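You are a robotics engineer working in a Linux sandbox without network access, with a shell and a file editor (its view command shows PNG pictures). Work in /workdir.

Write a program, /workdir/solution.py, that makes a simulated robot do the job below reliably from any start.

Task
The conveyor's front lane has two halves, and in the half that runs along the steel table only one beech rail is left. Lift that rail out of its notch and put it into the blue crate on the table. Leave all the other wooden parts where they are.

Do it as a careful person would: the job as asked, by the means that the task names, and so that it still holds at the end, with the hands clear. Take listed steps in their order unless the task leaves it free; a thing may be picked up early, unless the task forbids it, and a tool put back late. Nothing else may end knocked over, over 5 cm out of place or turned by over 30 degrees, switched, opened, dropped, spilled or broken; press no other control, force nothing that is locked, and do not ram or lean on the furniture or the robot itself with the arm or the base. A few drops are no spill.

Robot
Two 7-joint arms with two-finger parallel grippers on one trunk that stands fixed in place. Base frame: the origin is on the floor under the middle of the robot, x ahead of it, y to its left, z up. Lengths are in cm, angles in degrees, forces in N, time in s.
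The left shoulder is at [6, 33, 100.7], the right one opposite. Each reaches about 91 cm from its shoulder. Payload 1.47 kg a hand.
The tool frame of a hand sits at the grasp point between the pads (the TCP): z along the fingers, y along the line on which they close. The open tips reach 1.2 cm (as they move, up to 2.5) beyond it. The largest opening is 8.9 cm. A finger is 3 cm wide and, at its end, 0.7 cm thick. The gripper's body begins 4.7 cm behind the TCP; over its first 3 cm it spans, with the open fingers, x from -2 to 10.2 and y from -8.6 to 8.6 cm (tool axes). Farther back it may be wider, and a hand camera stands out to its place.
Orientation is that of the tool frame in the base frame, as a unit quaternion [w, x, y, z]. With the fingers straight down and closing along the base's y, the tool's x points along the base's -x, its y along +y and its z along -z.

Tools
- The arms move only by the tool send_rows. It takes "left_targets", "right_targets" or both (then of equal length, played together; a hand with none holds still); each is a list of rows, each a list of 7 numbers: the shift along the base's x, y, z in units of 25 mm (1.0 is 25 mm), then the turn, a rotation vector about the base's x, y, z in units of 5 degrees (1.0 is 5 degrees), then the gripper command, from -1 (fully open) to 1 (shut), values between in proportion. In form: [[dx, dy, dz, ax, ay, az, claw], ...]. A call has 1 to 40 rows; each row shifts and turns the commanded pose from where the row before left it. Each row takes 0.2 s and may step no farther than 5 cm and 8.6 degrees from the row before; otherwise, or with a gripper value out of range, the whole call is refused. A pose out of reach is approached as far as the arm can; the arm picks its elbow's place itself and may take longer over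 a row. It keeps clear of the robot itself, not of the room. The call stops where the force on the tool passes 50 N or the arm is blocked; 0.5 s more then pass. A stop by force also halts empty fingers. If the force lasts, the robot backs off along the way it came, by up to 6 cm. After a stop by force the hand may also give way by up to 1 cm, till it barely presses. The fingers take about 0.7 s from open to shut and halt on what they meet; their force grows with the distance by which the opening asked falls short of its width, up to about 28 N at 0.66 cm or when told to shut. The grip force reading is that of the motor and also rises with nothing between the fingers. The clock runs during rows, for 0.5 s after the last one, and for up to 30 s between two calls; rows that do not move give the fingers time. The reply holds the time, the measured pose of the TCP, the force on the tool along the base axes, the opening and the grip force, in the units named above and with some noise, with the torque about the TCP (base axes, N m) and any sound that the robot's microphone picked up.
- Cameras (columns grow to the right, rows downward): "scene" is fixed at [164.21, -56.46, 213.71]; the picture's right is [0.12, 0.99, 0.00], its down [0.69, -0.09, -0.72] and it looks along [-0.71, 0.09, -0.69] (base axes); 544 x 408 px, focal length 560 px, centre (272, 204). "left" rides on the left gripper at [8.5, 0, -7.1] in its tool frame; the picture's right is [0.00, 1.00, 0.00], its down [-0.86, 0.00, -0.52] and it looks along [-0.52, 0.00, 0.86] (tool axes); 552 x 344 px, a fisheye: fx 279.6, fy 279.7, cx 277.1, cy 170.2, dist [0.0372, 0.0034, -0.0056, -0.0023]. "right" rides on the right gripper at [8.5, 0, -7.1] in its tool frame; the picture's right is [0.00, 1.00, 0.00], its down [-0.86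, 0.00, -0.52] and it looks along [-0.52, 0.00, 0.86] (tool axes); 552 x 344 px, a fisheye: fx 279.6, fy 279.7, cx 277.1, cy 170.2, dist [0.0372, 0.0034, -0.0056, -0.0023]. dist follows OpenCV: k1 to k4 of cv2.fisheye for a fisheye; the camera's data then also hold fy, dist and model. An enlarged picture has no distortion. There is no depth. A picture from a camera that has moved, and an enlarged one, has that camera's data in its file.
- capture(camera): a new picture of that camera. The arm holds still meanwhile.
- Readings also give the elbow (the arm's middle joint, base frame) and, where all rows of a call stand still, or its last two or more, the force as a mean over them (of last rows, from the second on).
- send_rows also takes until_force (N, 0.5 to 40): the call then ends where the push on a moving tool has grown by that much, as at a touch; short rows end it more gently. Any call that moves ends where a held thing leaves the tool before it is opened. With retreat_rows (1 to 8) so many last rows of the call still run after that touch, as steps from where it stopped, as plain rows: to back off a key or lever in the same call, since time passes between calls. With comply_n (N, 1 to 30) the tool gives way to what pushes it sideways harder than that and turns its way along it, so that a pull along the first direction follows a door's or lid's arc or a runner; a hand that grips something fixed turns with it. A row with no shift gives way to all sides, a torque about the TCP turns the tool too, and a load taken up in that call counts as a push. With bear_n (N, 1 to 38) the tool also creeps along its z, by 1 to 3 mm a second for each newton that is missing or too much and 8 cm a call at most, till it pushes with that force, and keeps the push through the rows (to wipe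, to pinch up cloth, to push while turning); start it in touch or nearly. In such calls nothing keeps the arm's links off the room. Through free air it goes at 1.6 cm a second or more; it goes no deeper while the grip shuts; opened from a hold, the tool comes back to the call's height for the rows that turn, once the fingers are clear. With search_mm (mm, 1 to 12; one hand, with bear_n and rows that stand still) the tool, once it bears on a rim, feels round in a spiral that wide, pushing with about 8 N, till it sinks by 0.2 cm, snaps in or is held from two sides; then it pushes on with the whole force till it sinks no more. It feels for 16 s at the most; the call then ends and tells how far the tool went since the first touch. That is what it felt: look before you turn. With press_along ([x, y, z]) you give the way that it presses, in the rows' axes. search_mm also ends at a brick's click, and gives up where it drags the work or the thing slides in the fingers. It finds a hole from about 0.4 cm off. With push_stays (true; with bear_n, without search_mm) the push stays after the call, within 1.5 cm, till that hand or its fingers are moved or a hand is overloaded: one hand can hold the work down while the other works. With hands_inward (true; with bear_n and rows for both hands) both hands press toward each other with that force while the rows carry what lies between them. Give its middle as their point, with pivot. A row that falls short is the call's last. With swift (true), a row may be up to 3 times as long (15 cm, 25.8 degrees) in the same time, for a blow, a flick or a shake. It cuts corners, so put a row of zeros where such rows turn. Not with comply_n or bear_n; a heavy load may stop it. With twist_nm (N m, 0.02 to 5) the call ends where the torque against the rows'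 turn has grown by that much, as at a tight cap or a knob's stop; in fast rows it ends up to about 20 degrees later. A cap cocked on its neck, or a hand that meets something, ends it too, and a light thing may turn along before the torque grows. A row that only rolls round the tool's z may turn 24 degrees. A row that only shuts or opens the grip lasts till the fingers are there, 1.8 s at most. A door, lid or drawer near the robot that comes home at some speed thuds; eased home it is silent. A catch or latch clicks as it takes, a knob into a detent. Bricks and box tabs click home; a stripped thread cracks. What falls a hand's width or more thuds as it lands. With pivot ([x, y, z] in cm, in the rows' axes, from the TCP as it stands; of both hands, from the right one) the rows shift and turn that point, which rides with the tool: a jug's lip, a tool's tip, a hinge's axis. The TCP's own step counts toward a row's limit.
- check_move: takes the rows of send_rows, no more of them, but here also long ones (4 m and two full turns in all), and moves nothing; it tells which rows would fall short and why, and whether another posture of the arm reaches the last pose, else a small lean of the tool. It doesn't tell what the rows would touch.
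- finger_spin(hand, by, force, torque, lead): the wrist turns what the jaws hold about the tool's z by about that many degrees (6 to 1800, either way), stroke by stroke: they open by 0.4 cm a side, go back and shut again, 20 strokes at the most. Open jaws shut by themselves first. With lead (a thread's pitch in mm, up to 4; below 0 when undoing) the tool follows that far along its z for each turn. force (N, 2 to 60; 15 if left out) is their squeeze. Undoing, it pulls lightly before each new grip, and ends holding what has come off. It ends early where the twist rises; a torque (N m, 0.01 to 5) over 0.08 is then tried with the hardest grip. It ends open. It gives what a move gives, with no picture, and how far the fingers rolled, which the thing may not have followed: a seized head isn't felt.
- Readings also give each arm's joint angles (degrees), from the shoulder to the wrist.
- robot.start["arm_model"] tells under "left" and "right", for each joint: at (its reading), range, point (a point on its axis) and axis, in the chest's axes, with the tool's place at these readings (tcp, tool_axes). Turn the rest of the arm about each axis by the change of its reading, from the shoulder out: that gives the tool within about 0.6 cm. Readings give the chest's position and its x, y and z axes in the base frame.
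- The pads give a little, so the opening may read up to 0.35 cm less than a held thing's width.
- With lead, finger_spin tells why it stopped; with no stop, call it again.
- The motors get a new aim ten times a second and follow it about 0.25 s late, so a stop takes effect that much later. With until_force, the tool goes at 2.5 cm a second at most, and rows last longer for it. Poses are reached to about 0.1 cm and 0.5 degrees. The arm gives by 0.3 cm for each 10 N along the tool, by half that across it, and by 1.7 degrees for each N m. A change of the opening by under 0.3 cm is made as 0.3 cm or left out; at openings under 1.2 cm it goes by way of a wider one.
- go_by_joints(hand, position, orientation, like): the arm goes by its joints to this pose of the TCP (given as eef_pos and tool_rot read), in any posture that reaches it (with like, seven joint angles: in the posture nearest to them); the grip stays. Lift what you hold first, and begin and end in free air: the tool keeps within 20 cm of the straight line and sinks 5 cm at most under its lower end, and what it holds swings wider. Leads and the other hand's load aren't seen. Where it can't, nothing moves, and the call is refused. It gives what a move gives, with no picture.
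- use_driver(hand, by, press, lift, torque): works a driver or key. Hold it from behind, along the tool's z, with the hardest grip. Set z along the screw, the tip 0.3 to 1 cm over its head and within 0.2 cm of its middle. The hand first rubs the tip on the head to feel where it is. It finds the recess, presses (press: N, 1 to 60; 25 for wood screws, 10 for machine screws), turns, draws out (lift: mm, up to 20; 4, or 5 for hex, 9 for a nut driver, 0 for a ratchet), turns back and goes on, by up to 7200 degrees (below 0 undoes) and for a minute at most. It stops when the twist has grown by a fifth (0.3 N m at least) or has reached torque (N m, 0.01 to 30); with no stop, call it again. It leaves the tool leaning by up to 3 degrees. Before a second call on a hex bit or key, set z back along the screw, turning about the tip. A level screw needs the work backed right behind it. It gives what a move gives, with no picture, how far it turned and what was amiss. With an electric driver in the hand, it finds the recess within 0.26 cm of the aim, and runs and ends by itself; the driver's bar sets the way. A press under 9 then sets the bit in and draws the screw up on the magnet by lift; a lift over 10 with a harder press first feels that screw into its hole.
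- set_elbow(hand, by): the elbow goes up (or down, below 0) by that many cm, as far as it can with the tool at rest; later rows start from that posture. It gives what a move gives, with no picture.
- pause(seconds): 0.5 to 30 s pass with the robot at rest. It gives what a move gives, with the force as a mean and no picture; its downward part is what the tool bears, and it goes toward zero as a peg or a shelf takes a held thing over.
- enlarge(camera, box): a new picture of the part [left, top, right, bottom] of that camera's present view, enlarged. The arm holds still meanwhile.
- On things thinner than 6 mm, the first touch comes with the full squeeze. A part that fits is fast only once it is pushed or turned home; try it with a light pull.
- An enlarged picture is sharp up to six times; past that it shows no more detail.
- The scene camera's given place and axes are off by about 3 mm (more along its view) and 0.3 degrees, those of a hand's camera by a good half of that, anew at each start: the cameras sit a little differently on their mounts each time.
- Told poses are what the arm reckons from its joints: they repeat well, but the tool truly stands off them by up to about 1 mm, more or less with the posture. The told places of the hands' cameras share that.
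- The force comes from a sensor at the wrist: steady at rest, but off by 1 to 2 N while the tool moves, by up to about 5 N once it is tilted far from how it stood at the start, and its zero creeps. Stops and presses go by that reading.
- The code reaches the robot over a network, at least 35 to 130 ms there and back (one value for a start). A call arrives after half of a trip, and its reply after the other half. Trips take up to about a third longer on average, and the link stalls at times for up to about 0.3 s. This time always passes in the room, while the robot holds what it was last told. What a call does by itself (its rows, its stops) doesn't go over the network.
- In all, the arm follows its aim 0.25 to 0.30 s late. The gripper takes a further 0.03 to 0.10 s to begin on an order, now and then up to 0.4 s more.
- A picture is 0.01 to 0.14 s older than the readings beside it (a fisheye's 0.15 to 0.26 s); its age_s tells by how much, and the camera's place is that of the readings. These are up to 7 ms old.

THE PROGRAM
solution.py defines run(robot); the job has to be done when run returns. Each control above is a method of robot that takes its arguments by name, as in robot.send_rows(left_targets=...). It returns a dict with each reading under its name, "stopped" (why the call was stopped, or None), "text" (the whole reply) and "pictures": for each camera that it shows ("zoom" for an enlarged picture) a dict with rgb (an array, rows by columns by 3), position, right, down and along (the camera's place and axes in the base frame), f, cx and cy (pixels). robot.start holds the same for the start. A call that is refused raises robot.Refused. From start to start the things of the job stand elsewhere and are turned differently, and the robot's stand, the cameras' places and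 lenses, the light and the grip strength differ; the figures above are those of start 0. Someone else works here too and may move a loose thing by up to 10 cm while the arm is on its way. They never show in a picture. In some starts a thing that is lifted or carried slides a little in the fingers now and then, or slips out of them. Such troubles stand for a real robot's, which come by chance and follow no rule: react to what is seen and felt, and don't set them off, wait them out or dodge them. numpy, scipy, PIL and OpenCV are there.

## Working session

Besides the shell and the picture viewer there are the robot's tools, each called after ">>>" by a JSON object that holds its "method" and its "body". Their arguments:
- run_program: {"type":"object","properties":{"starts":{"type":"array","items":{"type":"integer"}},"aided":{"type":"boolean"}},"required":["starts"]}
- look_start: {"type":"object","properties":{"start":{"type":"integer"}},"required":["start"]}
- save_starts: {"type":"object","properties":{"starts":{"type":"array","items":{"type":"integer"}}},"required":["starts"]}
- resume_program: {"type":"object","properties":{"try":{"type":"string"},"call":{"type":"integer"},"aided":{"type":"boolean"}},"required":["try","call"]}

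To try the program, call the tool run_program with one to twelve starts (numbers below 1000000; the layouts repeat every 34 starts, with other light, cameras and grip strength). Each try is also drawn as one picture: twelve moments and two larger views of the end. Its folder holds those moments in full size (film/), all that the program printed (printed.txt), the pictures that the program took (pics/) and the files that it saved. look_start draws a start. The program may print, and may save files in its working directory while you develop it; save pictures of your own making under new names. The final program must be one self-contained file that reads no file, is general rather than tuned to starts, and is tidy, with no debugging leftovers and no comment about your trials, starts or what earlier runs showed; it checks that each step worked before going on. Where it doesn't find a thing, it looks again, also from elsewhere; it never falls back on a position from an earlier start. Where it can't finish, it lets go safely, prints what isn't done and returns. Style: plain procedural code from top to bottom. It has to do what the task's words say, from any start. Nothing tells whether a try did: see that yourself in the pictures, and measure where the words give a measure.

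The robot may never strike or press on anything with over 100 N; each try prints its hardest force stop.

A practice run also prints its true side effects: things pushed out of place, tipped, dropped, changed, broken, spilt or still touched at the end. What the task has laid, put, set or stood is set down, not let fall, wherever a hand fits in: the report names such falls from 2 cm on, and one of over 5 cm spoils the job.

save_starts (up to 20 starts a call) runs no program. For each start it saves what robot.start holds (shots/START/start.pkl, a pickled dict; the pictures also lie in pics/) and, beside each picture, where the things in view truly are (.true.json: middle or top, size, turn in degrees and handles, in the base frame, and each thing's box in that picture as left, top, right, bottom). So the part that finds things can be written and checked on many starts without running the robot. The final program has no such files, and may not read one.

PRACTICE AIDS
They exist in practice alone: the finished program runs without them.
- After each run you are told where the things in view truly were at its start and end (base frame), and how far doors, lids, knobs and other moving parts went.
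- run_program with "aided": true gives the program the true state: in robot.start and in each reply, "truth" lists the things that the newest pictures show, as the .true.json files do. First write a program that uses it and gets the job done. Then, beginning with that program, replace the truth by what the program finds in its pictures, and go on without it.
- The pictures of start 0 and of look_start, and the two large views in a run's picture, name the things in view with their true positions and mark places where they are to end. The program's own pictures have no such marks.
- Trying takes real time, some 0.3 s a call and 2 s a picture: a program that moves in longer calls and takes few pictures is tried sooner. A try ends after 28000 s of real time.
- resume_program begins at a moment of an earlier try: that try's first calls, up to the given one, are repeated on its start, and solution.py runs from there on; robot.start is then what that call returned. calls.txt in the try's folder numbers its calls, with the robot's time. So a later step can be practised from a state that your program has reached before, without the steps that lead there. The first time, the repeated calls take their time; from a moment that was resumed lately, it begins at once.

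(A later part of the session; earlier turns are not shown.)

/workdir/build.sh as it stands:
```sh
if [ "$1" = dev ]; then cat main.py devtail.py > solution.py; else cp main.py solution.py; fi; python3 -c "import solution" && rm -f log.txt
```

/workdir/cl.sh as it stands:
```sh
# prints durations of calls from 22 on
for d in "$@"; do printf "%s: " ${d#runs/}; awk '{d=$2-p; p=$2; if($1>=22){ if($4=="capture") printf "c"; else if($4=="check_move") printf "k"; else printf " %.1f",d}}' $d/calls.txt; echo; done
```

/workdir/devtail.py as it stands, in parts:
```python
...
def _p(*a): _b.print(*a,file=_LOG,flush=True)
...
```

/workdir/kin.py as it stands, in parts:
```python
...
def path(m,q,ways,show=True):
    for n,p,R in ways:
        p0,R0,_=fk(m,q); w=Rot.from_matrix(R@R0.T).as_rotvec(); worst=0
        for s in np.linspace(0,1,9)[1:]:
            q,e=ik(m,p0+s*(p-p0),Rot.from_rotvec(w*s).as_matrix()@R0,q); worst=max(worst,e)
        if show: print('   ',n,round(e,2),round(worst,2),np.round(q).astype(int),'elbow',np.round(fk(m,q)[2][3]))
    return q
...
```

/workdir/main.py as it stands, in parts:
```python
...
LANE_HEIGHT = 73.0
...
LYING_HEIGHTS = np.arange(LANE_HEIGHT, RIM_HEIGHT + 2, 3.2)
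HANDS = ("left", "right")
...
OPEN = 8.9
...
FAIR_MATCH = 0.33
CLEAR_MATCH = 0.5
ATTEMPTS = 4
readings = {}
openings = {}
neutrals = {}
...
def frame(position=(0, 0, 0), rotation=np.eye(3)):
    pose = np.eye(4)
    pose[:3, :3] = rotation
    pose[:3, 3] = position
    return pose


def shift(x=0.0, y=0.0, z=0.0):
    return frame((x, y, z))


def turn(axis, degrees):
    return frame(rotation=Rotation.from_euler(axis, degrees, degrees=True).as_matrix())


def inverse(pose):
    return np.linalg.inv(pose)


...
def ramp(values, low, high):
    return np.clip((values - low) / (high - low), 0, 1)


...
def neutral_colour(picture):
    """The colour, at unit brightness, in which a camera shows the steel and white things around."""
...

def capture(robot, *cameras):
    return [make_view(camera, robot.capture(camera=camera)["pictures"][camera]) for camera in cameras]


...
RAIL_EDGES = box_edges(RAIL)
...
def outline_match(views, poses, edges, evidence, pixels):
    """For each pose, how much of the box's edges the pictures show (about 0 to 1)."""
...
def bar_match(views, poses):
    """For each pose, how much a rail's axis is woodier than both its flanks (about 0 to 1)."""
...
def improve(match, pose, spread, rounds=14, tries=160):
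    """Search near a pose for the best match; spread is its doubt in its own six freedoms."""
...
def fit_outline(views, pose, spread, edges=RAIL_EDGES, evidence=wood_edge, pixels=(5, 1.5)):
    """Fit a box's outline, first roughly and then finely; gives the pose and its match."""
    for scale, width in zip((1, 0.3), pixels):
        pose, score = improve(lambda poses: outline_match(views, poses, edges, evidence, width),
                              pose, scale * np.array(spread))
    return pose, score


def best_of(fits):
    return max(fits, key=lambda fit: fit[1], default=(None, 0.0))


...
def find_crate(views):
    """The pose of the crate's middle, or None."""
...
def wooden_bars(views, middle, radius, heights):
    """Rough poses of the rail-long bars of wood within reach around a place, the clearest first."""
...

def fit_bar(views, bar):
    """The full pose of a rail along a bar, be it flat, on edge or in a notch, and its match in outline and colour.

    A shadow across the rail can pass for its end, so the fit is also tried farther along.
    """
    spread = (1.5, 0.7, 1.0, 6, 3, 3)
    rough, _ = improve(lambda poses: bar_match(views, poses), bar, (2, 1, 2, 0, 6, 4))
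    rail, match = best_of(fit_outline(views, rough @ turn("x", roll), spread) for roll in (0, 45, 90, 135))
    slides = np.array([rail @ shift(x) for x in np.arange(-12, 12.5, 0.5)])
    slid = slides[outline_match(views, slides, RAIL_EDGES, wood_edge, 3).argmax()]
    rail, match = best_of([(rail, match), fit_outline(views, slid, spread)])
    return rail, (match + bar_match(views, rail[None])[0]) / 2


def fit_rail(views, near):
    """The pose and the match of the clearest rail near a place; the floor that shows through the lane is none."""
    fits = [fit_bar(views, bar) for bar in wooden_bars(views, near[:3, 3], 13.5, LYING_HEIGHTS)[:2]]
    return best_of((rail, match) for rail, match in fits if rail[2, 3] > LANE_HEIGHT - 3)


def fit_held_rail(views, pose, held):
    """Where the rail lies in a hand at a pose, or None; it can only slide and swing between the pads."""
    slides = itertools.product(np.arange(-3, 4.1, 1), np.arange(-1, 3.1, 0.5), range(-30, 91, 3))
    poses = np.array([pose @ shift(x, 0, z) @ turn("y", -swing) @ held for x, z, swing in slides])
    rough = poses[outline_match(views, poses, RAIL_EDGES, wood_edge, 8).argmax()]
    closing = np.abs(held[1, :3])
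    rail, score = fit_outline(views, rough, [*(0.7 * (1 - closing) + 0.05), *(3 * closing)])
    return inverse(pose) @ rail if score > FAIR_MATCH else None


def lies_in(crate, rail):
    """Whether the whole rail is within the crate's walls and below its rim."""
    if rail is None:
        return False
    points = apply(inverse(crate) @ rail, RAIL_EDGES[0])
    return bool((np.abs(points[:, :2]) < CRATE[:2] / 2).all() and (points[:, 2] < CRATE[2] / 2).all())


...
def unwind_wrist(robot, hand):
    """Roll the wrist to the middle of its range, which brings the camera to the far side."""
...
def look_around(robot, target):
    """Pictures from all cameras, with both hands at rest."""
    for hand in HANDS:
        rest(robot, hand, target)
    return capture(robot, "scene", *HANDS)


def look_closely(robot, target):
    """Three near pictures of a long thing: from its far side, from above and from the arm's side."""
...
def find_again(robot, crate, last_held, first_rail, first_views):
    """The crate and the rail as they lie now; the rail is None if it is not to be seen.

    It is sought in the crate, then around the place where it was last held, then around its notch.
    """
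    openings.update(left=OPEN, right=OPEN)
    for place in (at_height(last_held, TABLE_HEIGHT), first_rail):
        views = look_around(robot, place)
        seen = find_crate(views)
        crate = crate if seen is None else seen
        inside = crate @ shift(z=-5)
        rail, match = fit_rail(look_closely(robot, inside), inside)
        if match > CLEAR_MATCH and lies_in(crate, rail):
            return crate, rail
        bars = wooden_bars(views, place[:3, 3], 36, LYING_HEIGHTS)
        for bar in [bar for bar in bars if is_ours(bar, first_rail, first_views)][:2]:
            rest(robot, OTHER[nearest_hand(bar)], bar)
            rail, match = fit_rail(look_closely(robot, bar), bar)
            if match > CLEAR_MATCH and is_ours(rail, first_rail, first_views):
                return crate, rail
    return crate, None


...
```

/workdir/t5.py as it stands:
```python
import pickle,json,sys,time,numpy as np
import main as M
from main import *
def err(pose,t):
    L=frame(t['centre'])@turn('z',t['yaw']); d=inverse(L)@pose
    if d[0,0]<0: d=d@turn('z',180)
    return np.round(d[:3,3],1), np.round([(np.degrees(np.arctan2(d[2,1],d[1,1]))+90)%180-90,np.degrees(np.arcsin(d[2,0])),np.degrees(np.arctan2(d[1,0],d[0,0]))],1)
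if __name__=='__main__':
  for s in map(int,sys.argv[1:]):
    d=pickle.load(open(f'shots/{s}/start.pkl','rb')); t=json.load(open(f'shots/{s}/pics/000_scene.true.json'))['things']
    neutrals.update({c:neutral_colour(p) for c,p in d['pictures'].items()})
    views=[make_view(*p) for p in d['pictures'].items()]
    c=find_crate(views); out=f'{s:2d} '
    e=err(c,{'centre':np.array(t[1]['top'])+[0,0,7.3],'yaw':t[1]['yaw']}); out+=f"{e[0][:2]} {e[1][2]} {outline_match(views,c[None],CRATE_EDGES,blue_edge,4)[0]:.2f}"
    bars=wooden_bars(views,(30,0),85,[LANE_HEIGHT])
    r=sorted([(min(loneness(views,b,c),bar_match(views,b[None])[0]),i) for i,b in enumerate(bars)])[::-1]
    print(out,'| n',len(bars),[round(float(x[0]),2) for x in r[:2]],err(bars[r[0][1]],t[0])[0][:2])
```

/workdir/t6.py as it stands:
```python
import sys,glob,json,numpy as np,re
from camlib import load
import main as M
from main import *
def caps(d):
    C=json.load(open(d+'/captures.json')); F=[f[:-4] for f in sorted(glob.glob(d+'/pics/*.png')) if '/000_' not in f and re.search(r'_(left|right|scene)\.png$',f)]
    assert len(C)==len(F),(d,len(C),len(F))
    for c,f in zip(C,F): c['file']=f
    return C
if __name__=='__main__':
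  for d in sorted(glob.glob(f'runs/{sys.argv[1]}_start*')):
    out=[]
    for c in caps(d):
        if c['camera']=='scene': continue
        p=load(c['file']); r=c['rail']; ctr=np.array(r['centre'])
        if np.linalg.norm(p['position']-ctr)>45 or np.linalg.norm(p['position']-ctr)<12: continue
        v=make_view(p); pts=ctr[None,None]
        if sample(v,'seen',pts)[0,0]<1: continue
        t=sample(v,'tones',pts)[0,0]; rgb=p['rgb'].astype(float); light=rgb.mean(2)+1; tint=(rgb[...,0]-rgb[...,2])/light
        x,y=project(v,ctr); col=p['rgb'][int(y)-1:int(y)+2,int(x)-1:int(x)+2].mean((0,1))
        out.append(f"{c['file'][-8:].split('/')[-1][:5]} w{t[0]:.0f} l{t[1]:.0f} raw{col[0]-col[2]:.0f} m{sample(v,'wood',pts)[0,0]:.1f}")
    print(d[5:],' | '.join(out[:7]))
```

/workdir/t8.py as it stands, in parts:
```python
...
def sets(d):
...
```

View /workdir/pics/a.png

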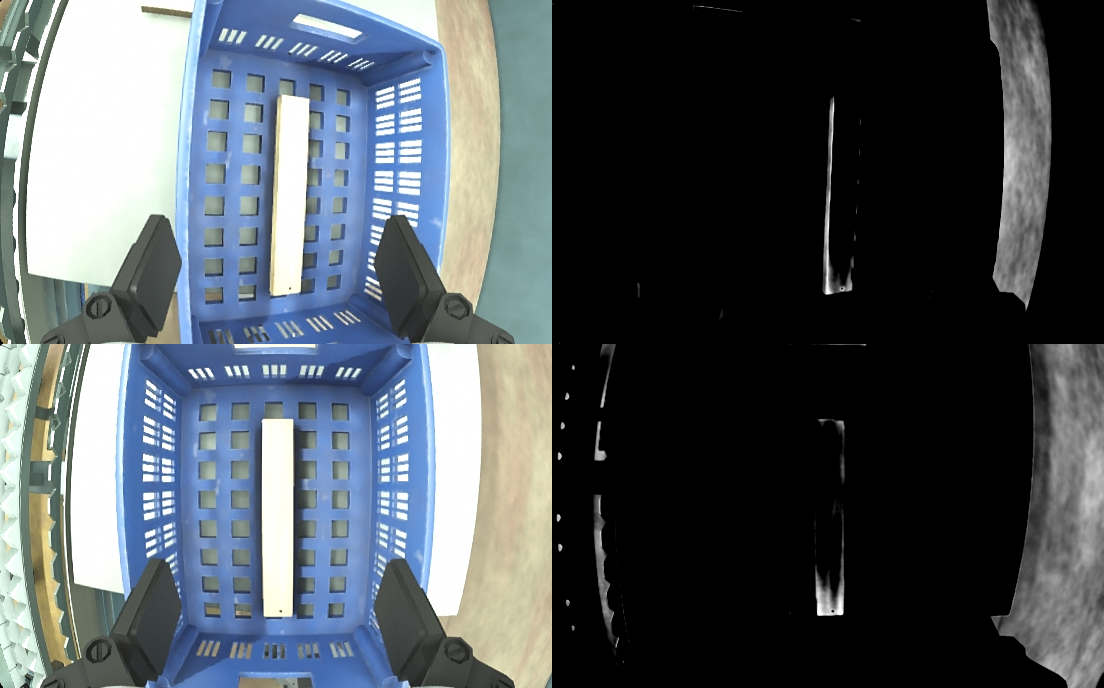

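```bash
cd /workdir && python3 - <<'E'
s=open('main.py').read()
old=s[s.index('def fit_bar('):s.index('def fit_held_rail(')]
new='''def fit_bar(views, bar):
    """The full pose and the match of a rail along a bar, be it flat, on edge or in a notch.

    A shadow across the rail can pass for its end, so the fit is also tried farther along.
    """
    spread = (1.5, 0.7, 1.0, 6, 3, 3)
    rough, _ = improve(lambda poses: bar_match(views, poses), bar, (2, 1, 2, 0, 6, 4))
    rail, match = best_of(fit_outline(views, rough @ turn("x", roll), spread) for roll in (0, 45, 90, 135))
    slides = np.array([rail @ shift(x) for x in np.arange(-12, 12.5, 0.5)])
    slid = slides[outline_match(views, slides, RAIL_EDGES, wood_edge, 3).argmax()]
    return best_of([(rail, match), fit_outline(views, slid, spread)])


def fit_rail(views, near):
    """The pose and the match of the clearest rail near a place; floor that shows through the lane is left out."""
    fits = [fit_bar(views, bar) for bar in wooden_bars(views, near[:3, 3], 13.5, LYING_HEIGHTS)[:2]]
    return max(((rail, match) for rail, match in fits if rail[2, 3] > LANE_HEIGHT - 3),
               key=lambda fit: fit[1] + bar_match(views, fit[0][None])[0], default=(None, 0.0))


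'''
s=s.replace(old,new)
s=s.replace('''def capture(robot, *cameras):''','''def with_glare_as_wood(view):
    """Against the crate's dark blue a rail can come out white, so count broad patches of glare as wood."""
    warmth, light = view["tones"].transpose(2, 0, 1)
    glare = cv2.morphologyEx(ramp(light, 225, 245), cv2.MORPH_OPEN, np.ones((9, 9)))
    return {**view, "tones": np.dstack([warmth + 30 * glare, light]), "wood": np.maximum(view["wood"], glare)}


def capture(robot, *cameras):''')
s=s.replace('''        rail, match = fit_rail(look_closely(robot, inside), inside)
''','''        rail, match = fit_rail([with_glare_as_wood(view) for view in look_closely(robot, inside)], inside)
''')
open('main.py','w').write(s)
E
cat main.py devtail.py > solution.py && cat >> solution.py <<'E'
def _run(robot):
    readings.update(robot.start); openings.update(left=OPEN, right=OPEN)
    neutrals.update({camera: neutral_colour(picture) for camera, picture in robot.start["pictures"].items()})
    for hand in HANDS: unwind_wrist(robot, hand)
    crate = find_crate(look_around(robot, shift(65, 0, LANE_HEIGHT)))
    inside = crate @ shift(z=-5)
    views = look_closely(robot, inside)
    out = []
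    for V in (views, [with_glare_as_wood(v) for v in views]):
        rail, match = fit_rail(V, inside)
        out.append((round(float(match), 2), lies_in(crate, rail), None if rail is None else np.round((inverse(crate) @ rail)[:3, 3]).tolist()))
    _p("RESULT", out, "glare %.2f" % (views[1]["tones"][..., 1] > 240).mean())
E
python3 -c "import solution"; rm -f log.txt
```

```text
(no output)
```

>>> {"method": "run_program", "body": {"starts": [9,15,3,7,11,19,22,25,28,31], "aided": true}}

```text
start 9: the program ran to its end; ended at 20 s after 13 calls; force stops 0; side effects: none; picture: runs/021_start9/film.png
truly, at the start (base frame, cm): short beech rail middle [69.5, 35.9, 72.8], turned 45.0 degrees; good crate top [66.0, -34.3, 75.2], turned 140.0 degrees
truly, at the end (base frame, cm): short beech rail middle [69.5, 35.9, 72.8], turned 45.0 degrees; good crate top [66.0, -34.3, 75.2], turned 140.0 degrees; blue crate middle [66.0, -34.3, 82.5], turned 140.0 degrees; thin beech stretcher middle [90.6, -44.4, 74.9], turned 48.0 degrees; pressure knob middle [48.2, 26.0, 70.5], turned to 1440.0 degrees (shut 0.0, open 1440.0)
truly, parts that move: pressure knob turns from 0 (shut) to 1440 (open) degrees: 1440 at the start, 1440 to 1440 on the way, 1440 at the end

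start 15: the program ran to its end; ended at 21 s after 13 calls; force stops 0; side effects: none; picture: runs/021_start15/film.png
truly, at the start (base frame, cm): short beech rail middle [69.5, 35.9, 72.8], turned 45.0 degrees; good crate top [74.3, -25.1, 75.2], turned 24.0 degrees
truly, at the end (base frame, cm): short beech rail middle [69.5, 35.9, 72.8], turned 45.0 degrees; good crate top [74.3, -25.1, 75.2], turned 24.0 degrees; blue crate middle [74.3, -25.1, 82.5], turned 24.0 degrees; pressure knob middle [48.2, 26.0, 70.5], turned to 1440.0 degrees (shut 0.0, open 1440.0)
truly, parts that move: pressure knob turns from 0 (shut) to 1440 (open) degrees: 1440 at the start, 1440 to 1440 on the way, 1440 at the end

start 3: the program ran to its end; ended at 21 s after 13 calls; force stops 0; side effects: none; picture: runs/021_start3/film.png
truly, at the start (base frame, cm): short beech rail middle [62.4, 35.9, 72.8], turned 45.0 degrees; good crate top [71.3, -19.4, 75.2], turned -128.0 degrees
truly, at the end (base frame, cm): short beech rail middle [62.4, 35.9, 72.8], turned 45.0 degrees; good crate top [71.3, -19.4, 75.2], turned -128.0 degrees; blue crate middle [71.3, -19.4, 82.5], turned -128.0 degrees; pressure knob middle [41.2, 26.0, 70.5], turned to 1440.0 degrees (shut 0.0, open 1440.0)
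truly, parts that move: pressure knob turns from 0 (shut) to 1440 (open) degrees: 1440 at the start, 1440 to 1440 on the way, 1440 at the end

start 7: the program ran to its end; ended at 20 s after 13 calls; force stops 0; side effects: none; picture: runs/021_start7/film.png
truly, at the start (base frame, cm): short beech rail middle [65.9, 39.5, 72.8], turned 45.0 degrees; good crate top [74.0, -19.9, 75.2], turned 52.0 degrees
truly, at the end (base frame, cm): short beech rail middle [65.9, 39.5, 72.8], turned 45.0 degrees; good crate top [74.0, -19.9, 75.2], turned 52.0 degrees; blue crate middle [74.0, -19.9, 82.5], turned 52.0 degrees; thin beech stretcher middle [87.1, -40.9, 74.9], turned 48.0 degrees; pressure knob middle [44.7, 29.6, 70.5], turned to 1440.0 degrees (shut 0.0, open 1440.0)
truly, parts that move: pressure knob turns from 0 (shut) to 1440 (open) degrees: 1440 at the start, 1440 to 1440 on the way, 1440 at the end

start 11: the program ran to its end; ended at 22 s after 13 calls; force stops 0; side effects: none; picture: runs/021_start11/film.png
truly, at the start (base frame, cm): short beech rail middle [66.0, 39.4, 72.8], turned 45.0 degrees; good crate top [72.3, -21.4, 75.2], turned -138.0 degrees
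truly, at the end (base frame, cm): short beech rail middle [66.0, 39.4, 72.8], turned 45.0 degrees; good crate top [72.3, -21.4, 75.2], turned -138.0 degrees; blue crate middle [72.3, -21.4, 82.5], turned -138.0 degrees; pressure knob middle [44.7, 29.6, 70.5], turned to 1440.0 degrees (shut 0.0, open 1440.0); thin beech stretcher middle [87.1, -40.9, 74.9], turned 47.0 degrees
truly, parts that move: pressure knob turns from 0 (shut) to 1440 (open) degrees: 1440 at the start, 1440 to 1440 on the way, 1440 at the end

start 19: the program ran to its end; ended at 21 s after 13 calls; force stops 0; side effects: none; picture: runs/021_start19/film.png
truly, at the start (base frame, cm): short beech rail middle [62.4, 35.9, 72.8], turned 45.0 degrees; good crate top [55.3, -36.0, 75.2], turned -116.0 degrees
truly, at the end (base frame, cm): short beech rail middle [62.4, 35.9, 72.8], turned 45.0 degrees; good crate top [55.3, -36.0, 75.2], turned -116.0 degrees; blue crate middle [55.3, -36.0, 82.5], turned -116.0 degrees

start 22: the program ran to its end; ended at 21 s after 13 calls; force stops 0; side effects: none; picture: runs/021_start22/film.png
truly, at the start (base frame, cm): short beech rail middle [62.4, 35.9, 72.8], turned 45.0 degrees; good crate top [64.3, -33.7, 75.2], turned 42.0 degrees
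truly, at the end (base frame, cm): short beech rail middle [62.4, 35.9, 72.8], turned 45.0 degrees; good crate top [64.3, -33.7, 75.2], turned 42.0 degrees; blue crate middle [64.3, -33.7, 82.5], turned 42.0 degrees; thin beech stretcher middle [83.6, -44.4, 74.9], turned 48.0 degrees

start 25: the program ran to its end; ended at 22 s after 13 calls; force stops 0; side effects: none; picture: runs/021_start25/film.png
truly, at the start (base frame, cm): short beech rail middle [62.4, 28.9, 72.8], turned 45.0 degrees; good crate top [68.2, -36.5, 75.2], turned 44.0 degrees; pressure knob middle [41.1, 19.0, 70.5], turned to 1440.0 degrees (shut 0.0, open 1440.0)
truly, at the end (base frame, cm): short beech rail middle [62.4, 28.9, 72.8], turned 45.0 degrees; good crate top [68.2, -36.5, 75.2], turned 44.0 degrees; blue crate middle [68.2, -36.5, 82.5], turned 44.0 degrees; thin beech stretcher middle [83.6, -51.5, 74.9], turned 48.0 degrees; pressure knob middle [41.1, 19.0, 70.5], turned to 1440.0 degrees (shut 0.0, open 1440.0)
truly, parts that move: pressure knob turns from 0 (shut) to 1440 (open) degrees: 1440 at the start, 1440 to 1440 on the way, 1440 at the end

start 28: the program ran to its end; ended at 22 s after 13 calls; force stops 0; side effects: none; picture: runs/021_start28/film.png
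truly, at the start (base frame, cm): short beech rail middle [62.4, 35.9, 72.8], turned 45.0 degrees; good crate top [70.5, -21.5, 75.2], turned -39.0 degrees
truly, at the end (base frame, cm): short beech rail middle [62.4, 35.9, 72.8], turned 45.0 degrees; good crate top [70.5, -21.5, 75.2], turned -39.0 degrees; blue crate middle [70.5, -21.5, 82.5], turned -39.0 degrees; thin beech stretcher middle [83.6, -44.4, 74.9], turned 48.0 degrees; thin beech stretcher middle [91.1, -49.4, 74.9], turned 44.0 degrees

start 31: the program ran to its end; ended at 20 s after 13 calls; force stops 0; side effects: none; picture: runs/021_start31/film.png
truly, at the start (base frame, cm): short beech rail middle [62.4, 35.9, 72.8], turned 45.0 degrees; good crate top [58.3, -38.7, 75.2], turned 56.0 degrees
truly, at the end (base frame, cm): short beech rail middle [62.4, 35.9, 72.8], turned 45.0 degrees; good crate top [58.3, -38.7, 75.2], turned 56.0 degrees; blue crate middle [58.3, -38.7, 82.5], turned 56.0 degrees; pressure knob middle [41.1, 26.0, 70.5], turned to 1440.0 degrees (shut 0.0, open 1440.0)
truly, parts that move: pressure knob turns from 0 (shut) to 1440 (open) degrees: 1440 at the start, 1440 to 1440 on the way, 1440 at the end
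```

```bash
cd /workdir && sh build.sh && grep RESULT runs/021*/log.txt
```

```text
runs/021_start11/log.txt:RESULT [(0.52, False, [7.0, -20.0, 8.0]), (0.49, False, [-4.0, -20.0, 8.0])] glare 0.00
runs/021_start15/log.txt:RESULT [(0.51, False, [19.0, -16.0, 10.0]), (0.53, False, [19.0, -16.0, 11.0])] glare 0.00
runs/021_start19/log.txt:RESULT [(0.48, False, [10.0, -26.0, 8.0]), (0.48, False, [10.0, -26.0, 8.0])] glare 0.00
runs/021_start22/log.txt:RESULT [(0.65, False, [13.0, -17.0, 9.0]), (0.65, False, [13.0, -17.0, 9.0])] glare 0.00
runs/021_start25/log.txt:RESULT [(0.53, False, [9.0, -19.0, 8.0]), (0.55, False, [9.0, -20.0, 8.0])] glare 0.00
runs/021_start28/log.txt:RESULT [(0.0, False, None), (0.0, False, None)] glare 0.00
runs/021_start3/log.txt:RESULT [(0.5, False, [-1.0, -19.0, 12.0]), (0.51, False, [-1.0, -18.0, 11.0])] glare 0.02
runs/021_start31/log.txt:RESULT [(0.65, False, [13.0, -22.0, 8.0]), (0.64, False, [13.0, -21.0, 8.0])] glare 0.00
runs/021_start7/log.txt:RESULT [(0.48, False, [-8.0, -16.0, 10.0]), (0.48, False, [-8.0, -16.0, 10.0])] glare 0.00
runs/021_start9/log.txt:RESULT [(0.0, False, None), (0.39, False, [-9.0, -18.0, 9.0])] glare 0.14
```

```bash
cd /workdir && cat > t13.py <<'E'
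import sys,glob,numpy as np,os
from main import *
from t8 import sets
from t5 import err
D=[d for p in sys.argv[2:] for d in sorted(glob.glob(f'runs/{p}*')) if os.path.exists(d+'/captures.json')]
for d in D[int(sys.argv[1])::2]:
    for views,r in sets(d):
        near=frame(r['centre'])@shift(*np.random.uniform(-3,3,2))
        if 75.5<r['centre'][2]<90: views=[with_glare_as_wood(v) for v in views]
        p,s=fit_rail(views,near); e=err(p,r)
        print(f"{np.abs(e[0]).max():.1f} {s:.2f} {bar_match(views,p[None])[0]:.2f} {d[5:]} z{r['centre'][2]} t{r['tilt']} {e}",flush=True)
E
export OMP_NUM_THREADS=1 OPENBLAS_NUM_THREADS=1; (python3 t13.py 0 01 020 > o0.txt 2>&1 &  python3 t13.py 1 01 020 > o1.txt 2>&1; wait); cat o0.txt o1.txt | wc -l; sort -gr o0.txt o1.txt | head -4; echo; sort -g -k2 o0.txt o1.txt | head -4; echo;  sort -g -k3 o0.txt o1.txt | head -4; grep 013_start9 o?.txt
```

```text
76
6.2 0.47 0.31 020_start35 z85.3 t90 (array([ 0.8, -5.5, -6.2]), array([ 68.9,  -5.4, -27.8]))
0.7 1.04 0.75 013_start13 z72.8 t45 (array([ 0.7,  0.1, -0.1]), array([45.3,  0.1, -0.1]))
0.6 1.07 0.91 013_start13 z91.9 t0 (array([-0.2,  0.6,  0.1]), array([-2.2,  0.5,  0. ]))
0.6 0.97 0.98 019_start204 z76.1 t0 (array([0.1, 0.6, 0.1]), array([ 2.4, -0.1,  0.2]))

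6.2 0.47 0.31 020_start35 z85.3 t90 (array([ 0.8, -5.5, -6.2]), array([ 68.9,  -5.4, -27.8]))
0.5 0.85 1.00 013_start10 z76.1 t0 (array([ 0.1,  0.5, -0.3]), array([-11.3,   0.3,  -0.3]))
0.4 0.87 0.98 019_start122 z76.1 t0 (array([-0.1, -0. , -0.4]), array([-11.1,   0.6,   0.1]))
0.2 0.90 0.98 019_start224 z76.1 t0 (array([0.2, 0.2, 0.1]), array([ 4.3, -0.3,  0.4]))

6.2 0.47 0.31 020_start35 z85.3 t90 (array([ 0.8, -5.5, -6.2]), array([ 68.9,  -5.4, -27.8]))
0.1 1.20 0.57 020_start35 z85.3 t90 (array([0. , 0. , 0.1]), array([-89.9,  36.8,  -0.8]))
0.1 1.06 0.60 020_start35 z77.3 t90 (array([ 0. ,  0.1, -0. ]), array([-84.8,  -0.1,  -0. ]))
0.3 0.98 0.69 019_start190 z72.8 t45 (array([0. , 0.3, 0. ]), array([46. ,  0.2, -0. ]))
o1.txt:0.3 1.10 0.74 013_start9 z72.8 t45 (array([ 0.1,  0.3, -0.1]), array([45.5,  0.2, -0. ]))
o1.txt:0.2 1.11 0.74 013_start9 z72.8 t45 (array([ 0. ,  0.2, -0.1]), array([44.7,  0.4, -0. ]))
o1.txt:0.1 1.11 1.00 013_start9 z76.1 t0 (array([-0.1,  0.1, -0.1]), array([-4.8,  0. , -0.6]))
```

```bash
cd /workdir && sed -i 's/^CLEAR_MATCH = 0.5/CLEAR_MATCH = 0.6/' main.py && sh build.sh && cmp main.py solution.py && awk 'length>120' main.py; python3 -m pyflakes main.py 2>&1 | head
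```

```text
python3.13: No module named pyflakes
```

>>> {"method": "run_program", "body": {"starts": [1020,1021,1022,1023,1024,1025,1026,1027,1028,1029,1030,1031]}}

```text
start 1020: the program ran to its end; ended at 101 s after 48 calls; force stops 0; side effects: none; picture: runs/022_start1020/film.png
truly, at the start (base frame, cm): short beech rail middle [64.5, -18.8, 72.8], turned 0.0 degrees; good crate top [22.6, -70.2, 75.2], turned 177.0 degrees
truly, at the end (base frame, cm): short beech rail middle [22.6, -70.1, 76.1], turned -3.0 degrees; good crate top [22.6, -70.2, 75.2], turned 177.0 degrees
truly, parts that move: pressure knob turns from 0 (shut) to 1440 (open) degrees: 1440 at the start, 1440 to 1440 on the way, 1440 at the end
Done: the rail lies in the crate.

start 1021: the program ran to its end; ended at 97 s after 51 calls; force stops 0; side effects: none; picture: runs/022_start1021/film.png
truly, at the start (base frame, cm): short beech rail middle [58.9, 32.4, 72.8], turned 45.0 degrees; good crate top [56.1, -41.8, 75.2], turned -140.0 degrees
truly, at the end (base frame, cm): short beech rail middle [56.2, -41.4, 76.1], turned 41.0 degrees; good crate top [56.1, -41.8, 75.2], turned -140.0 degrees; blue crate middle [56.1, -41.8, 82.5], turned -140.0 degrees
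truly, parts that move: pressure knob turns from 0 (shut) to 1440 (open) degrees: 1440 at the start, 1440 to 1440 on the way, 1440 at the end
Done: the rail lies in the crate.

start 1022: the program ran to its end; ended at 117 s after 57 calls; force stops 0; side effects: none; picture: runs/022_start1022/film.png
truly, at the start (base frame, cm): short beech rail middle [65.9, 39.5, 72.8], turned 45.0 degrees; good crate top [68.9, -26.4, 75.2], turned -127.0 degrees
truly, at the end (base frame, cm): short beech rail middle [68.9, -27.1, 76.1], turned 53.0 degrees; good crate top [68.9, -26.4, 75.2], turned -127.0 degrees; blue crate middle [68.9, -26.4, 82.5], turned -127.0 degrees
truly, parts that move: pressure knob turns from 0 (shut) to 1440 (open) degrees: 1440 at the start, 1440 to 1440 on the way, 1440 at the end
Done: the rail lies in the crate.

start 1023: the program ran to its end; ended at 114 s after 57 calls; force stops 0; side effects: none; picture: runs/022_start1023/film.png
truly, at the start (base frame, cm): short beech rail middle [62.4, 35.9, 72.8], turned 45.0 degrees; good crate top [71.3, -19.4, 75.2], turned -128.0 degrees
truly, at the end (base frame, cm): short beech rail middle [71.3, -19.8, 76.1], turned 53.0 degrees; good crate top [71.3, -19.4, 75.2], turned -127.0 degrees; blue crate middle [71.3, -19.4, 82.5], turned -127.0 degrees
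truly, parts that move: pressure knob turns from 0 (shut) to 1440 (open) degrees: 1440 at the start, 1440 to 1440 on the way, 1440 at the end; walking beam slides from 0 (shut) to 67 (open) mm: 0 at the start, 0 to 0 on the way, 0 at the end
Done: the rail lies in the crate.

start 1024: the program ran to its end; ended at 119 s after 57 calls; force stops 0; side effects: none; picture: runs/022_start1024/film.png
truly, at the start (base frame, cm): short beech rail middle [69.5, 35.9, 72.8], turned 45.0 degrees; good crate top [59.6, -38.8, 75.2], turned 64.0 degrees
truly, at the end (base frame, cm): short beech rail middle [59.3, -39.7, 76.1], turned 64.0 degrees; good crate top [59.6, -38.8, 75.2], turned 64.0 degrees; blue crate middle [59.6, -38.8, 82.5], turned 64.0 degrees
truly, parts that move: pressure knob turns from 0 (shut) to 1440 (open) degrees: 1440 at the start, 1440 to 1440 on the way, 1440 at the end
Done: the rail lies in the crate.

start 1025: the program ran to its end; ended at 118 s after 57 calls; force stops 0; side effects: none; picture: runs/022_start1025/film.png
truly, at the start (base frame, cm): short beech rail middle [62.4, 35.9, 72.8], turned 45.0 degrees; good crate top [64.9, -27.8, 75.2], turned 65.0 degrees; pressure knob middle [41.1, 26.0, 70.5], turned to 1440.0 degrees (shut 0.0, open 1440.0)
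truly, at the end (base frame, cm): short beech rail middle [65.0, -28.3, 76.1], turned 65.0 degrees; good crate top [64.9, -27.8, 75.2], turned 65.0 degrees; blue crate middle [64.9, -27.8, 82.5], turned 65.0 degrees
truly, parts that move: pressure knob turns from 0 (shut) to 1440 (open) degrees: 1440 at the start, 1440 to 1440 on the way, 1440 at the end
Done: the rail lies in the crate.

start 1026: the program ran to its end; ended at 115 s after 57 calls; force stops 0; side effects: none; picture: runs/022_start1026/film.png
truly, at the start (base frame, cm): short beech rail middle [66.0, 32.4, 72.8], turned 45.0 degrees; good crate top [67.0, -29.1, 75.2], turned -127.0 degrees
truly, at the end (base frame, cm): short beech rail middle [67.1, -29.5, 76.1], turned 54.0 degrees; good crate top [67.0, -29.1, 75.2], turned -127.0 degrees; blue crate middle [67.0, -29.1, 82.5], turned -127.0 degrees
truly, parts that move: pressure knob turns from 0 (shut) to 1440 (open) degrees: 1440 at the start, 1440 to 1440 on the way, 1440 at the end
Done: the rail lies in the crate.

start 1027: the program ran to its end; ended at 108 s after 55 calls; force stops 0; side effects: none; picture: runs/022_start1027/film.png
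truly, at the start (base frame, cm): short beech rail middle [66.0, 39.4, 72.8], turned 45.0 degrees; good crate top [74.0, -19.9, 75.2], turned 52.0 degrees
truly, at the end (base frame, cm): short beech rail middle [74.7, -20.9, 76.1], turned 58.0 degrees; good crate top [74.0, -19.9, 75.2], turned 52.0 degrees; blue crate middle [74.0, -19.9, 82.5], turned 52.0 degrees
truly, parts that move: pressure knob turns from 0 (shut) to 1440 (open) degrees: 1440 at the start, 1440 to 1440 on the way, 1440 at the end
Done: the rail lies in the crate.

start 1028: the program ran to its end; ended at 118 s after 57 calls; force stops 0; side effects: none; picture: runs/022_start1028/film.png
truly, at the start (base frame, cm): short beech rail middle [62.4, 28.9, 72.8], turned 45.0 degrees; good crate top [70.6, -28.5, 75.2], turned -113.0 degrees; pressure knob middle [41.1, 19.0, 70.5], turned to 1440.0 degrees (shut 0.0, open 1440.0)
truly, at the end (base frame, cm): short beech rail middle [71.1, -28.2, 76.1], turned 68.0 degrees; good crate top [70.6, -28.5, 75.2], turned -113.0 degrees; blue crate middle [70.6, -28.5, 82.5], turned -113.0 degrees
truly, parts that move: pressure knob turns from 0 (shut) to 1440 (open) degrees: 1440 at the start, 1440 to 1440 on the way, 1440 at the end; walking beam slides from 0 (shut) to 67 (open) mm: 0 at the start, 0 to 0 on the way, 0 at the end
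Done: the rail lies in the crate.

start 1029: the program ran to its end; ended at 114 s after 57 calls; force stops 0; side effects: none; picture: runs/022_start1029/film.png
truly, at the start (base frame, cm): short beech rail middle [69.5, 35.9, 72.8], turned 45.0 degrees; good crate top [66.0, -34.3, 75.2], turned 140.0 degrees
truly, at the end (base frame, cm): short beech rail middle [65.7, -34.1, 76.1], turned -40.0 degrees; good crate top [66.0, -34.3, 75.2], turned 140.0 degrees; blue crate middle [66.0, -34.3, 82.5], turned 140.0 degrees
truly, parts that move: pressure knob turns from 0 (shut) to 1440 (open) degrees: 1440 at the start, 1440 to 1440 on the way, 1440 at the end
Done: the rail lies in the crate.

start 1030: the program ran to its end; ended at 116 s after 57 calls; force stops 0; side effects: none; picture: runs/022_start1030/film.png
truly, at the start (base frame, cm): short beech rail middle [62.4, 28.9, 72.8], turned 45.0 degrees; good crate top [58.5, -37.5, 75.2], turned 44.0 degrees
truly, at the end (base frame, cm): short beech rail middle [58.2, -38.0, 76.1], turned 44.0 degrees; good crate top [58.5, -37.5, 75.2], turned 44.0 degrees; blue crate middle [58.5, -37.5, 82.5], turned 44.0 degrees
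truly, parts that move: pressure knob turns from 0 (shut) to 1440 (open) degrees: 1440 at the start, 1440 to 1440 on the way, 1440 at the end
Done: the rail lies in the crate.

start 1031: the program ran to its end; ended at 120 s after 57 calls; force stops 0; side effects: none; picture: runs/022_start1031/film.png
truly, at the start (base frame, cm): short beech rail middle [66.0, 39.4, 72.8], turned 45.0 degrees; good crate top [72.3, -21.4, 75.2], turned -138.0 degrees
truly, at the end (base frame, cm): short beech rail middle [71.9, -21.9, 76.1], turned 42.0 degrees; good crate top [72.3, -21.4, 75.2], turned -137.0 degrees; blue crate middle [72.3, -21.4, 82.5], turned -137.0 degrees
truly, parts that move: pressure knob turns from 0 (shut) to 1440 (open) degrees: 1440 at the start, 1440 to 1440 on the way, 1440 at the end; walking beam slides from 0 (shut) to 67 (open) mm: 0 at the start, 0 to 0 on the way, 0 at the end
Done: the rail lies in the crate.
```

>>> {"method": "run_program", "body": {"starts": [1032,1033,1034,1035,1036,1037,1038,1039,1040,1041,1042,1043]}}

```text
start 1032: the program ran to its end; ended at 120 s after 61 calls; force stops 0; side effects: none; picture: runs/023_start1032/film.png
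truly, at the start (base frame, cm): short beech rail middle [62.4, 35.9, 72.8], turned 45.0 degrees; good crate top [70.6, -19.5, 75.2], turned -149.0 degrees
truly, at the end (base frame, cm): short beech rail middle [70.7, -19.4, 76.1], turned 31.0 degrees; good crate top [70.6, -19.5, 75.2], turned -149.0 degrees; blue crate middle [70.6, -19.5, 82.5], turned -149.0 degrees
truly, parts that move: pressure knob turns from 0 (shut) to 1440 (open) degrees: 1440 at the start, 1440 to 1440 on the way, 1440 at the end; walking beam slides from 0 (shut) to 67 (open) mm: 0 at the start, 0 to 0 on the way, 0 at the end
Done: the rail lies in the crate.

start 1033: the program ran to its end; ended at 118 s after 57 calls; force stops 0; side effects: none; picture: runs/023_start1033/film.png
truly, at the start (base frame, cm): short beech rail middle [62.4, 35.9, 72.8], turned 45.0 degrees; good crate top [57.6, -34.1, 75.2], turned 45.0 degrees; pressure knob middle [41.1, 26.0, 70.5], turned to 1440.0 degrees (shut 0.0, open 1440.0)
truly, at the end (base frame, cm): short beech rail middle [57.7, -34.4, 76.1], turned 46.0 degrees; good crate top [57.6, -34.1, 75.2], turned 45.0 degrees; blue crate middle [57.6, -34.1, 82.5], turned 45.0 degrees
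truly, parts that move: pressure knob turns from 0 (shut) to 1440 (open) degrees: 1440 at the start, 1440 to 1440 on the way, 1440 at the end
Done: the rail lies in the crate.

start 1034: the program ran to its end; ended at 116 s after 57 calls; force stops 0; side effects: none; picture: runs/023_start1034/film.png
truly, at the start (base frame, cm): short beech rail middle [69.5, 35.9, 72.8], turned 45.0 degrees; good crate top [66.9, -30.1, 75.2], turned 57.0 degrees; thin beech stretcher middle [40.0, 65.4, 72.5], turned 45.0 degrees; thin beech stretcher middle [35.2, 70.1, 72.5], turned 45.0 degrees; stained beech stretcher middle [44.7, 60.5, 72.5], turned 45.0 degrees; thin beech stretcher middle [30.4, 74.8, 72.5], turned 45.0 degrees; thin beech stretcher middle [49.6, 55.9, 72.5], turned 45.0 degrees
truly, at the end (base frame, cm): short beech rail middle [66.9, -30.4, 76.1], turned 56.0 degrees; good crate top [66.9, -30.1, 75.2], turned 57.0 degrees; blue crate middle [66.9, -30.1, 82.5], turned 57.0 degrees
truly, parts that move: pressure knob turns from 0 (shut) to 1440 (open) degrees: 1440 at the start, 1440 to 1440 on the way, 1440 at the end
Done: the rail lies in the crate.

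start 1035: the program ran to its end; ended at 111 s after 56 calls; force stops 0; side effects: none; picture: runs/023_start1035/film.png
truly, at the start (base frame, cm): short beech rail middle [69.5, 35.9, 72.8], turned 45.0 degrees; good crate top [74.3, -25.1, 75.2], turned 24.0 degrees; thin beech stretcher middle [40.0, 65.4, 72.5], turned 45.0 degrees; thin beech stretcher middle [35.2, 70.1, 72.5], turned 45.0 degrees; stained beech stretcher middle [44.7, 60.5, 72.5], turned 45.0 degrees; thin beech stretcher middle [30.4, 74.8, 72.5], turned 45.0 degrees
truly, at the end (base frame, cm): short beech rail middle [74.0, -25.4, 76.1], turned 32.0 degrees; good crate top [74.3, -25.1, 75.2], turned 24.0 degrees; blue crate middle [74.3, -25.1, 82.5], turned 24.0 degrees
truly, parts that move: pressure knob turns from 0 (shut) to 1440 (open) degrees: 1440 at the start, 1440 to 1440 on the way, 1440 at the end
Done: the rail lies in the crate.

start 1036: the program ran to its end; ended at 120 s after 57 calls; force stops 0; side effects: none; picture: runs/023_start1036/film.png
truly, at the start (base frame, cm): short beech rail middle [69.5, 35.9, 72.8], turned 45.0 degrees; good crate top [71.8, -22.3, 75.2], turned 45.0 degrees
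truly, at the end (base frame, cm): short beech rail middle [72.4, -21.8, 76.1], turned 45.0 degrees; good crate top [71.8, -22.3, 75.2], turned 45.0 degrees; blue crate middle [71.8, -22.3, 82.5], turned 45.0 degrees
truly, parts that move: pressure knob turns from 0 (shut) to 1440 (open) degrees: 1440 at the start, 1440 to 1440 on the way, 1440 at the end
Done: the rail lies in the crate.

start 1037: the program ran to its end; ended at 114 s after 57 calls; force stops 0; side effects: none; picture: runs/023_start1037/film.png
truly, at the start (base frame, cm): short beech rail middle [62.4, 35.9, 72.8], turned 45.0 degrees; good crate top [71.8, -18.4, 75.2], turned -139.0 degrees
truly, at the end (base frame, cm): short beech rail middle [71.6, -18.6, 76.1], turned 41.0 degrees; good crate top [71.8, -18.4, 75.2], turned -139.0 degrees; blue crate middle [71.8, -18.4, 82.5], turned -139.0 degrees
truly, parts that move: pressure knob turns from 0 (shut) to 1440 (open) degrees: 1440 at the start, 1440 to 1440 on the way, 1440 at the end; walking beam slides from 0 (shut) to 67 (open) mm: 0 at the start, 0 to 0 on the way, 0 at the end
Done: the rail lies in the crate.

start 1038: the program ran to its end; ended at 113 s after 57 calls; force stops 0; side effects: none; picture: runs/023_start1038/film.png
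truly, at the start (base frame, cm): short beech rail middle [62.4, 28.9, 72.8], turned 45.0 degrees; good crate top [59.2, -37.5, 75.2], turned -147.0 degrees
truly, at the end (base frame, cm): short beech rail middle [59.6, -37.2, 76.1], turned 33.0 degrees; good crate top [59.2, -37.5, 75.2], turned -147.0 degrees; blue crate middle [59.2, -37.5, 82.5], turned -147.0 degrees
truly, parts that move: pressure knob turns from 0 (shut) to 1440 (open) degrees: 1440 at the start, 1440 to 1440 on the way, 1440 at the end
Done: the rail lies in the crate.

start 1039: the program ran to its end; ended at 116 s after 57 calls; force stops 0; side effects: none; picture: runs/023_start1039/film.png
truly, at the start (base frame, cm): short beech rail middle [62.4, 35.9, 72.8], turned 45.0 degrees; good crate top [55.3, -36.0, 75.2], turned -116.0 degrees
truly, at the end (base frame, cm): short beech rail middle [55.4, -36.1, 76.1], turned 64.0 degrees; good crate top [55.3, -36.0, 75.2], turned -116.0 degrees; blue crate middle [55.3, -36.0, 82.5], turned -116.0 degrees
truly, parts that move: pressure knob turns from 0 (shut) to 1440 (open) degrees: 1440 at the start, 1440 to 1440 on the way, 1440 at the end
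Done: the rail lies in the crate.

start 1040: the program ran to its end; ended at 83 s after 42 calls; force stops 0; side effects: none; picture: runs/023_start1040/film.png
truly, at the start (base frame, cm): short beech rail middle [69.5, -18.8, 72.8], turned 0.0 degrees; good crate top [37.6, -65.3, 75.2], turned 178.0 degrees; blue crate middle [37.6, -65.3, 82.5], turned 178.0 degrees
truly, at the end (base frame, cm): short beech rail middle [36.5, -66.2, 76.1], turned -22.0 degrees; good crate top [37.6, -65.3, 75.2], turned 178.0 degrees; blue crate middle [37.6, -65.3, 82.5], turned 178.0 degrees
truly, parts that move: pressure knob turns from 0 (shut) to 1440 (open) degrees: 1440 at the start, 1440 to 1440 on the way, 1440 at the end
Done: the rail lies in the crate.

start 1041: the program ran to its end; ended at 115 s after 61 calls; force stops 0; side effects: none; picture: runs/023_start1041/film.png
truly, at the start (base frame, cm): short beech rail middle [69.5, 35.9, 72.8], turned 45.0 degrees; good crate top [60.5, -36.5, 75.2], turned 31.0 degrees
truly, at the end (base frame, cm): short beech rail middle [60.7, -36.4, 76.1], turned 31.0 degrees; good crate top [60.5, -36.5, 75.2], turned 31.0 degrees; blue crate middle [60.5, -36.5, 82.5], turned 31.0 degrees
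truly, parts that move: pressure knob turns from 0 (shut) to 1440 (open) degrees: 1440 at the start, 1440 to 1440 on the way, 1440 at the end
Done: the rail lies in the crate.

start 1042: the program ran to its end; ended at 117 s after 57 calls; force stops 0; side effects: none; picture: runs/023_start1042/film.png
truly, at the start (base frame, cm): short beech rail middle [62.4, 35.9, 72.8], turned 45.0 degrees; good crate top [64.3, -33.7, 75.2], turned 42.0 degrees; stained beech stretcher middle [37.6, 60.5, 72.5], turned 45.0 degrees; thin beech stretcher middle [33.0, 65.4, 72.5], turned 45.0 degrees; thin beech stretcher middle [42.5, 55.9, 72.5], turned 45.0 degrees; thin beech stretcher middle [28.2, 70.1, 72.5], turned 45.0 degrees; thin beech stretcher middle [23.3, 74.8, 72.5], turned 45.0 degrees
truly, at the end (base frame, cm): short beech rail middle [64.9, -34.4, 76.1], turned 42.0 degrees; good crate top [64.3, -33.7, 75.2], turned 42.0 degrees; blue crate middle [64.3, -33.7, 82.5], turned 42.0 degrees
truly, parts that move: pressure knob turns from 0 (shut) to 1440 (open) degrees: 1440 at the start, 1440 to 1440 on the way, 1440 at the end
Done: the rail lies in the crate.

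start 1043: the program ran to its end; ended at 112 s after 57 calls; force stops 0; side effects: none; picture: runs/023_start1043/film.png
truly, at the start (base frame, cm): short beech rail middle [65.9, 32.4, 72.8], turned 45.0 degrees; good crate top [58.1, -41.1, 75.2], turned -39.0 degrees; pressure knob middle [44.7, 22.5, 70.5], turned to 1440.0 degrees (shut 0.0, open 1440.0)
truly, at the end (base frame, cm): short beech rail middle [58.2, -41.8, 76.1], turned -40.0 degrees; good crate top [58.1, -41.1, 75.2], turned -39.0 degrees; blue crate middle [58.1, -41.1, 82.5], turned -39.0 degrees
truly, parts that move: pressure knob turns from 0 (shut) to 1440 (open) degrees: 1440 at the start, 1440 to 1440 on the way, 1440 at the end
Done: the rail lies in the crate.
```

```bash
cd /workdir && sh cl.sh runs/022_start* runs/023_start* | grep -vE "cc [0-9.]+ [45]\.[0-9] [0-9.]+ [0-9.]+ [0-9.]+ [0-9.]+ [0-9.]+ccc (9|10)\.[0-9] [23]\.[0-9] 1\.[0-9] 2\.[0-9] 1\.[0-9] [0-9.]+ccc"
```

```text
022_start1020:  5.3 1.6 2.0 1.6 3.0 2.0 5.4ccc 11.0 2.9 1.4 2.4 1.2 3.8ccc 6.5c 1.8c 1.8c 8.0 3.2
022_start1021:  5.3 1.6 2.2 1.6 3.0 1.8 2.7cc 3.1 5.0 1.6 1.5 2.0 2.0 3.6 1.2 1.2 2.6ccc 4.2c 1.8c 1.8c 7.7 2.1
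022_start1025:  5.3 1.7 2.0 1.7 3.1 1.8 2.9cc 3.4 5.0 1.7 1.6 1.9 2.2 3.6ccc 11.0 2.9 1.7 2.4 1.3 3.3ccc 4.8c 1.9c 1.9c 6.9 3.1
022_start1027:  5.4 1.6 2.2 1.5 3.0 1.8 3.2cc 3.1 5.0 1.6 1.5 1.8 2.4 3.4ccc 7.4 1.7 1.2 2.8ccc 4.6c 1.8c 1.8c 7.5 2.7
023_start1035:  5.4 1.6 2.0 1.6 3.0 1.9 3.0cc 3.5 5.0 1.6 1.4 2.0 2.5 3.2ccc 5.7 1.8 1.6 1.2 2.9ccc 4.9c 1.9c 1.8c 7.8 2.6
023_start1039:  5.3 1.6 2.0 1.6 3.0 1.8 2.9cc 3.6 4.9 1.6 1.6 2.1 2.0 3.8ccc 11.0 2.9 1.6 2.4 1.2 3.2ccc 4.5c 1.9c 1.8c 8.3 3.0
023_start1040:  5.3 1.5 2.0 1.6 3.0 2.1 4.5 1.3 1.2 3.4ccc 6.6c 1.9c 1.8c 8.9 2.7
```

```bash
cd /workdir && sed -n 34,50p runs/022_start1027/calls.txt; ls runs/022_start1027/pics | grep png | tr '\n' ' '
```

```text
34 68.0 s send_rows
35 69.8 s send_rows
36 72.2 s send_rows
37 75.6 s send_rows
38 75.7 s capture
39 75.8 s capture
40 75.9 s capture
41 83.3 s send_rows
42 85.0 s send_rows
43 86.2 s send_rows
44 89.0 s send_rows
45 89.0 s capture
46 89.2 s capture
47 89.2 s capture
48 93.8 s send_rows
49 93.9 s capture
50 95.7 s send_rows
000_left.png 000_right.png 000_scene.png 006_scene.png 007_left.png 008_right.png 011_left.png 013_left.png 015_left.png 025_left.png 036_right.png 037_left.png 047_scene.png 048_left.png 049_right.png 056_scene.png 057_left.png 058_right.png 060_right.png 063_right.png 065_right.png 
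```

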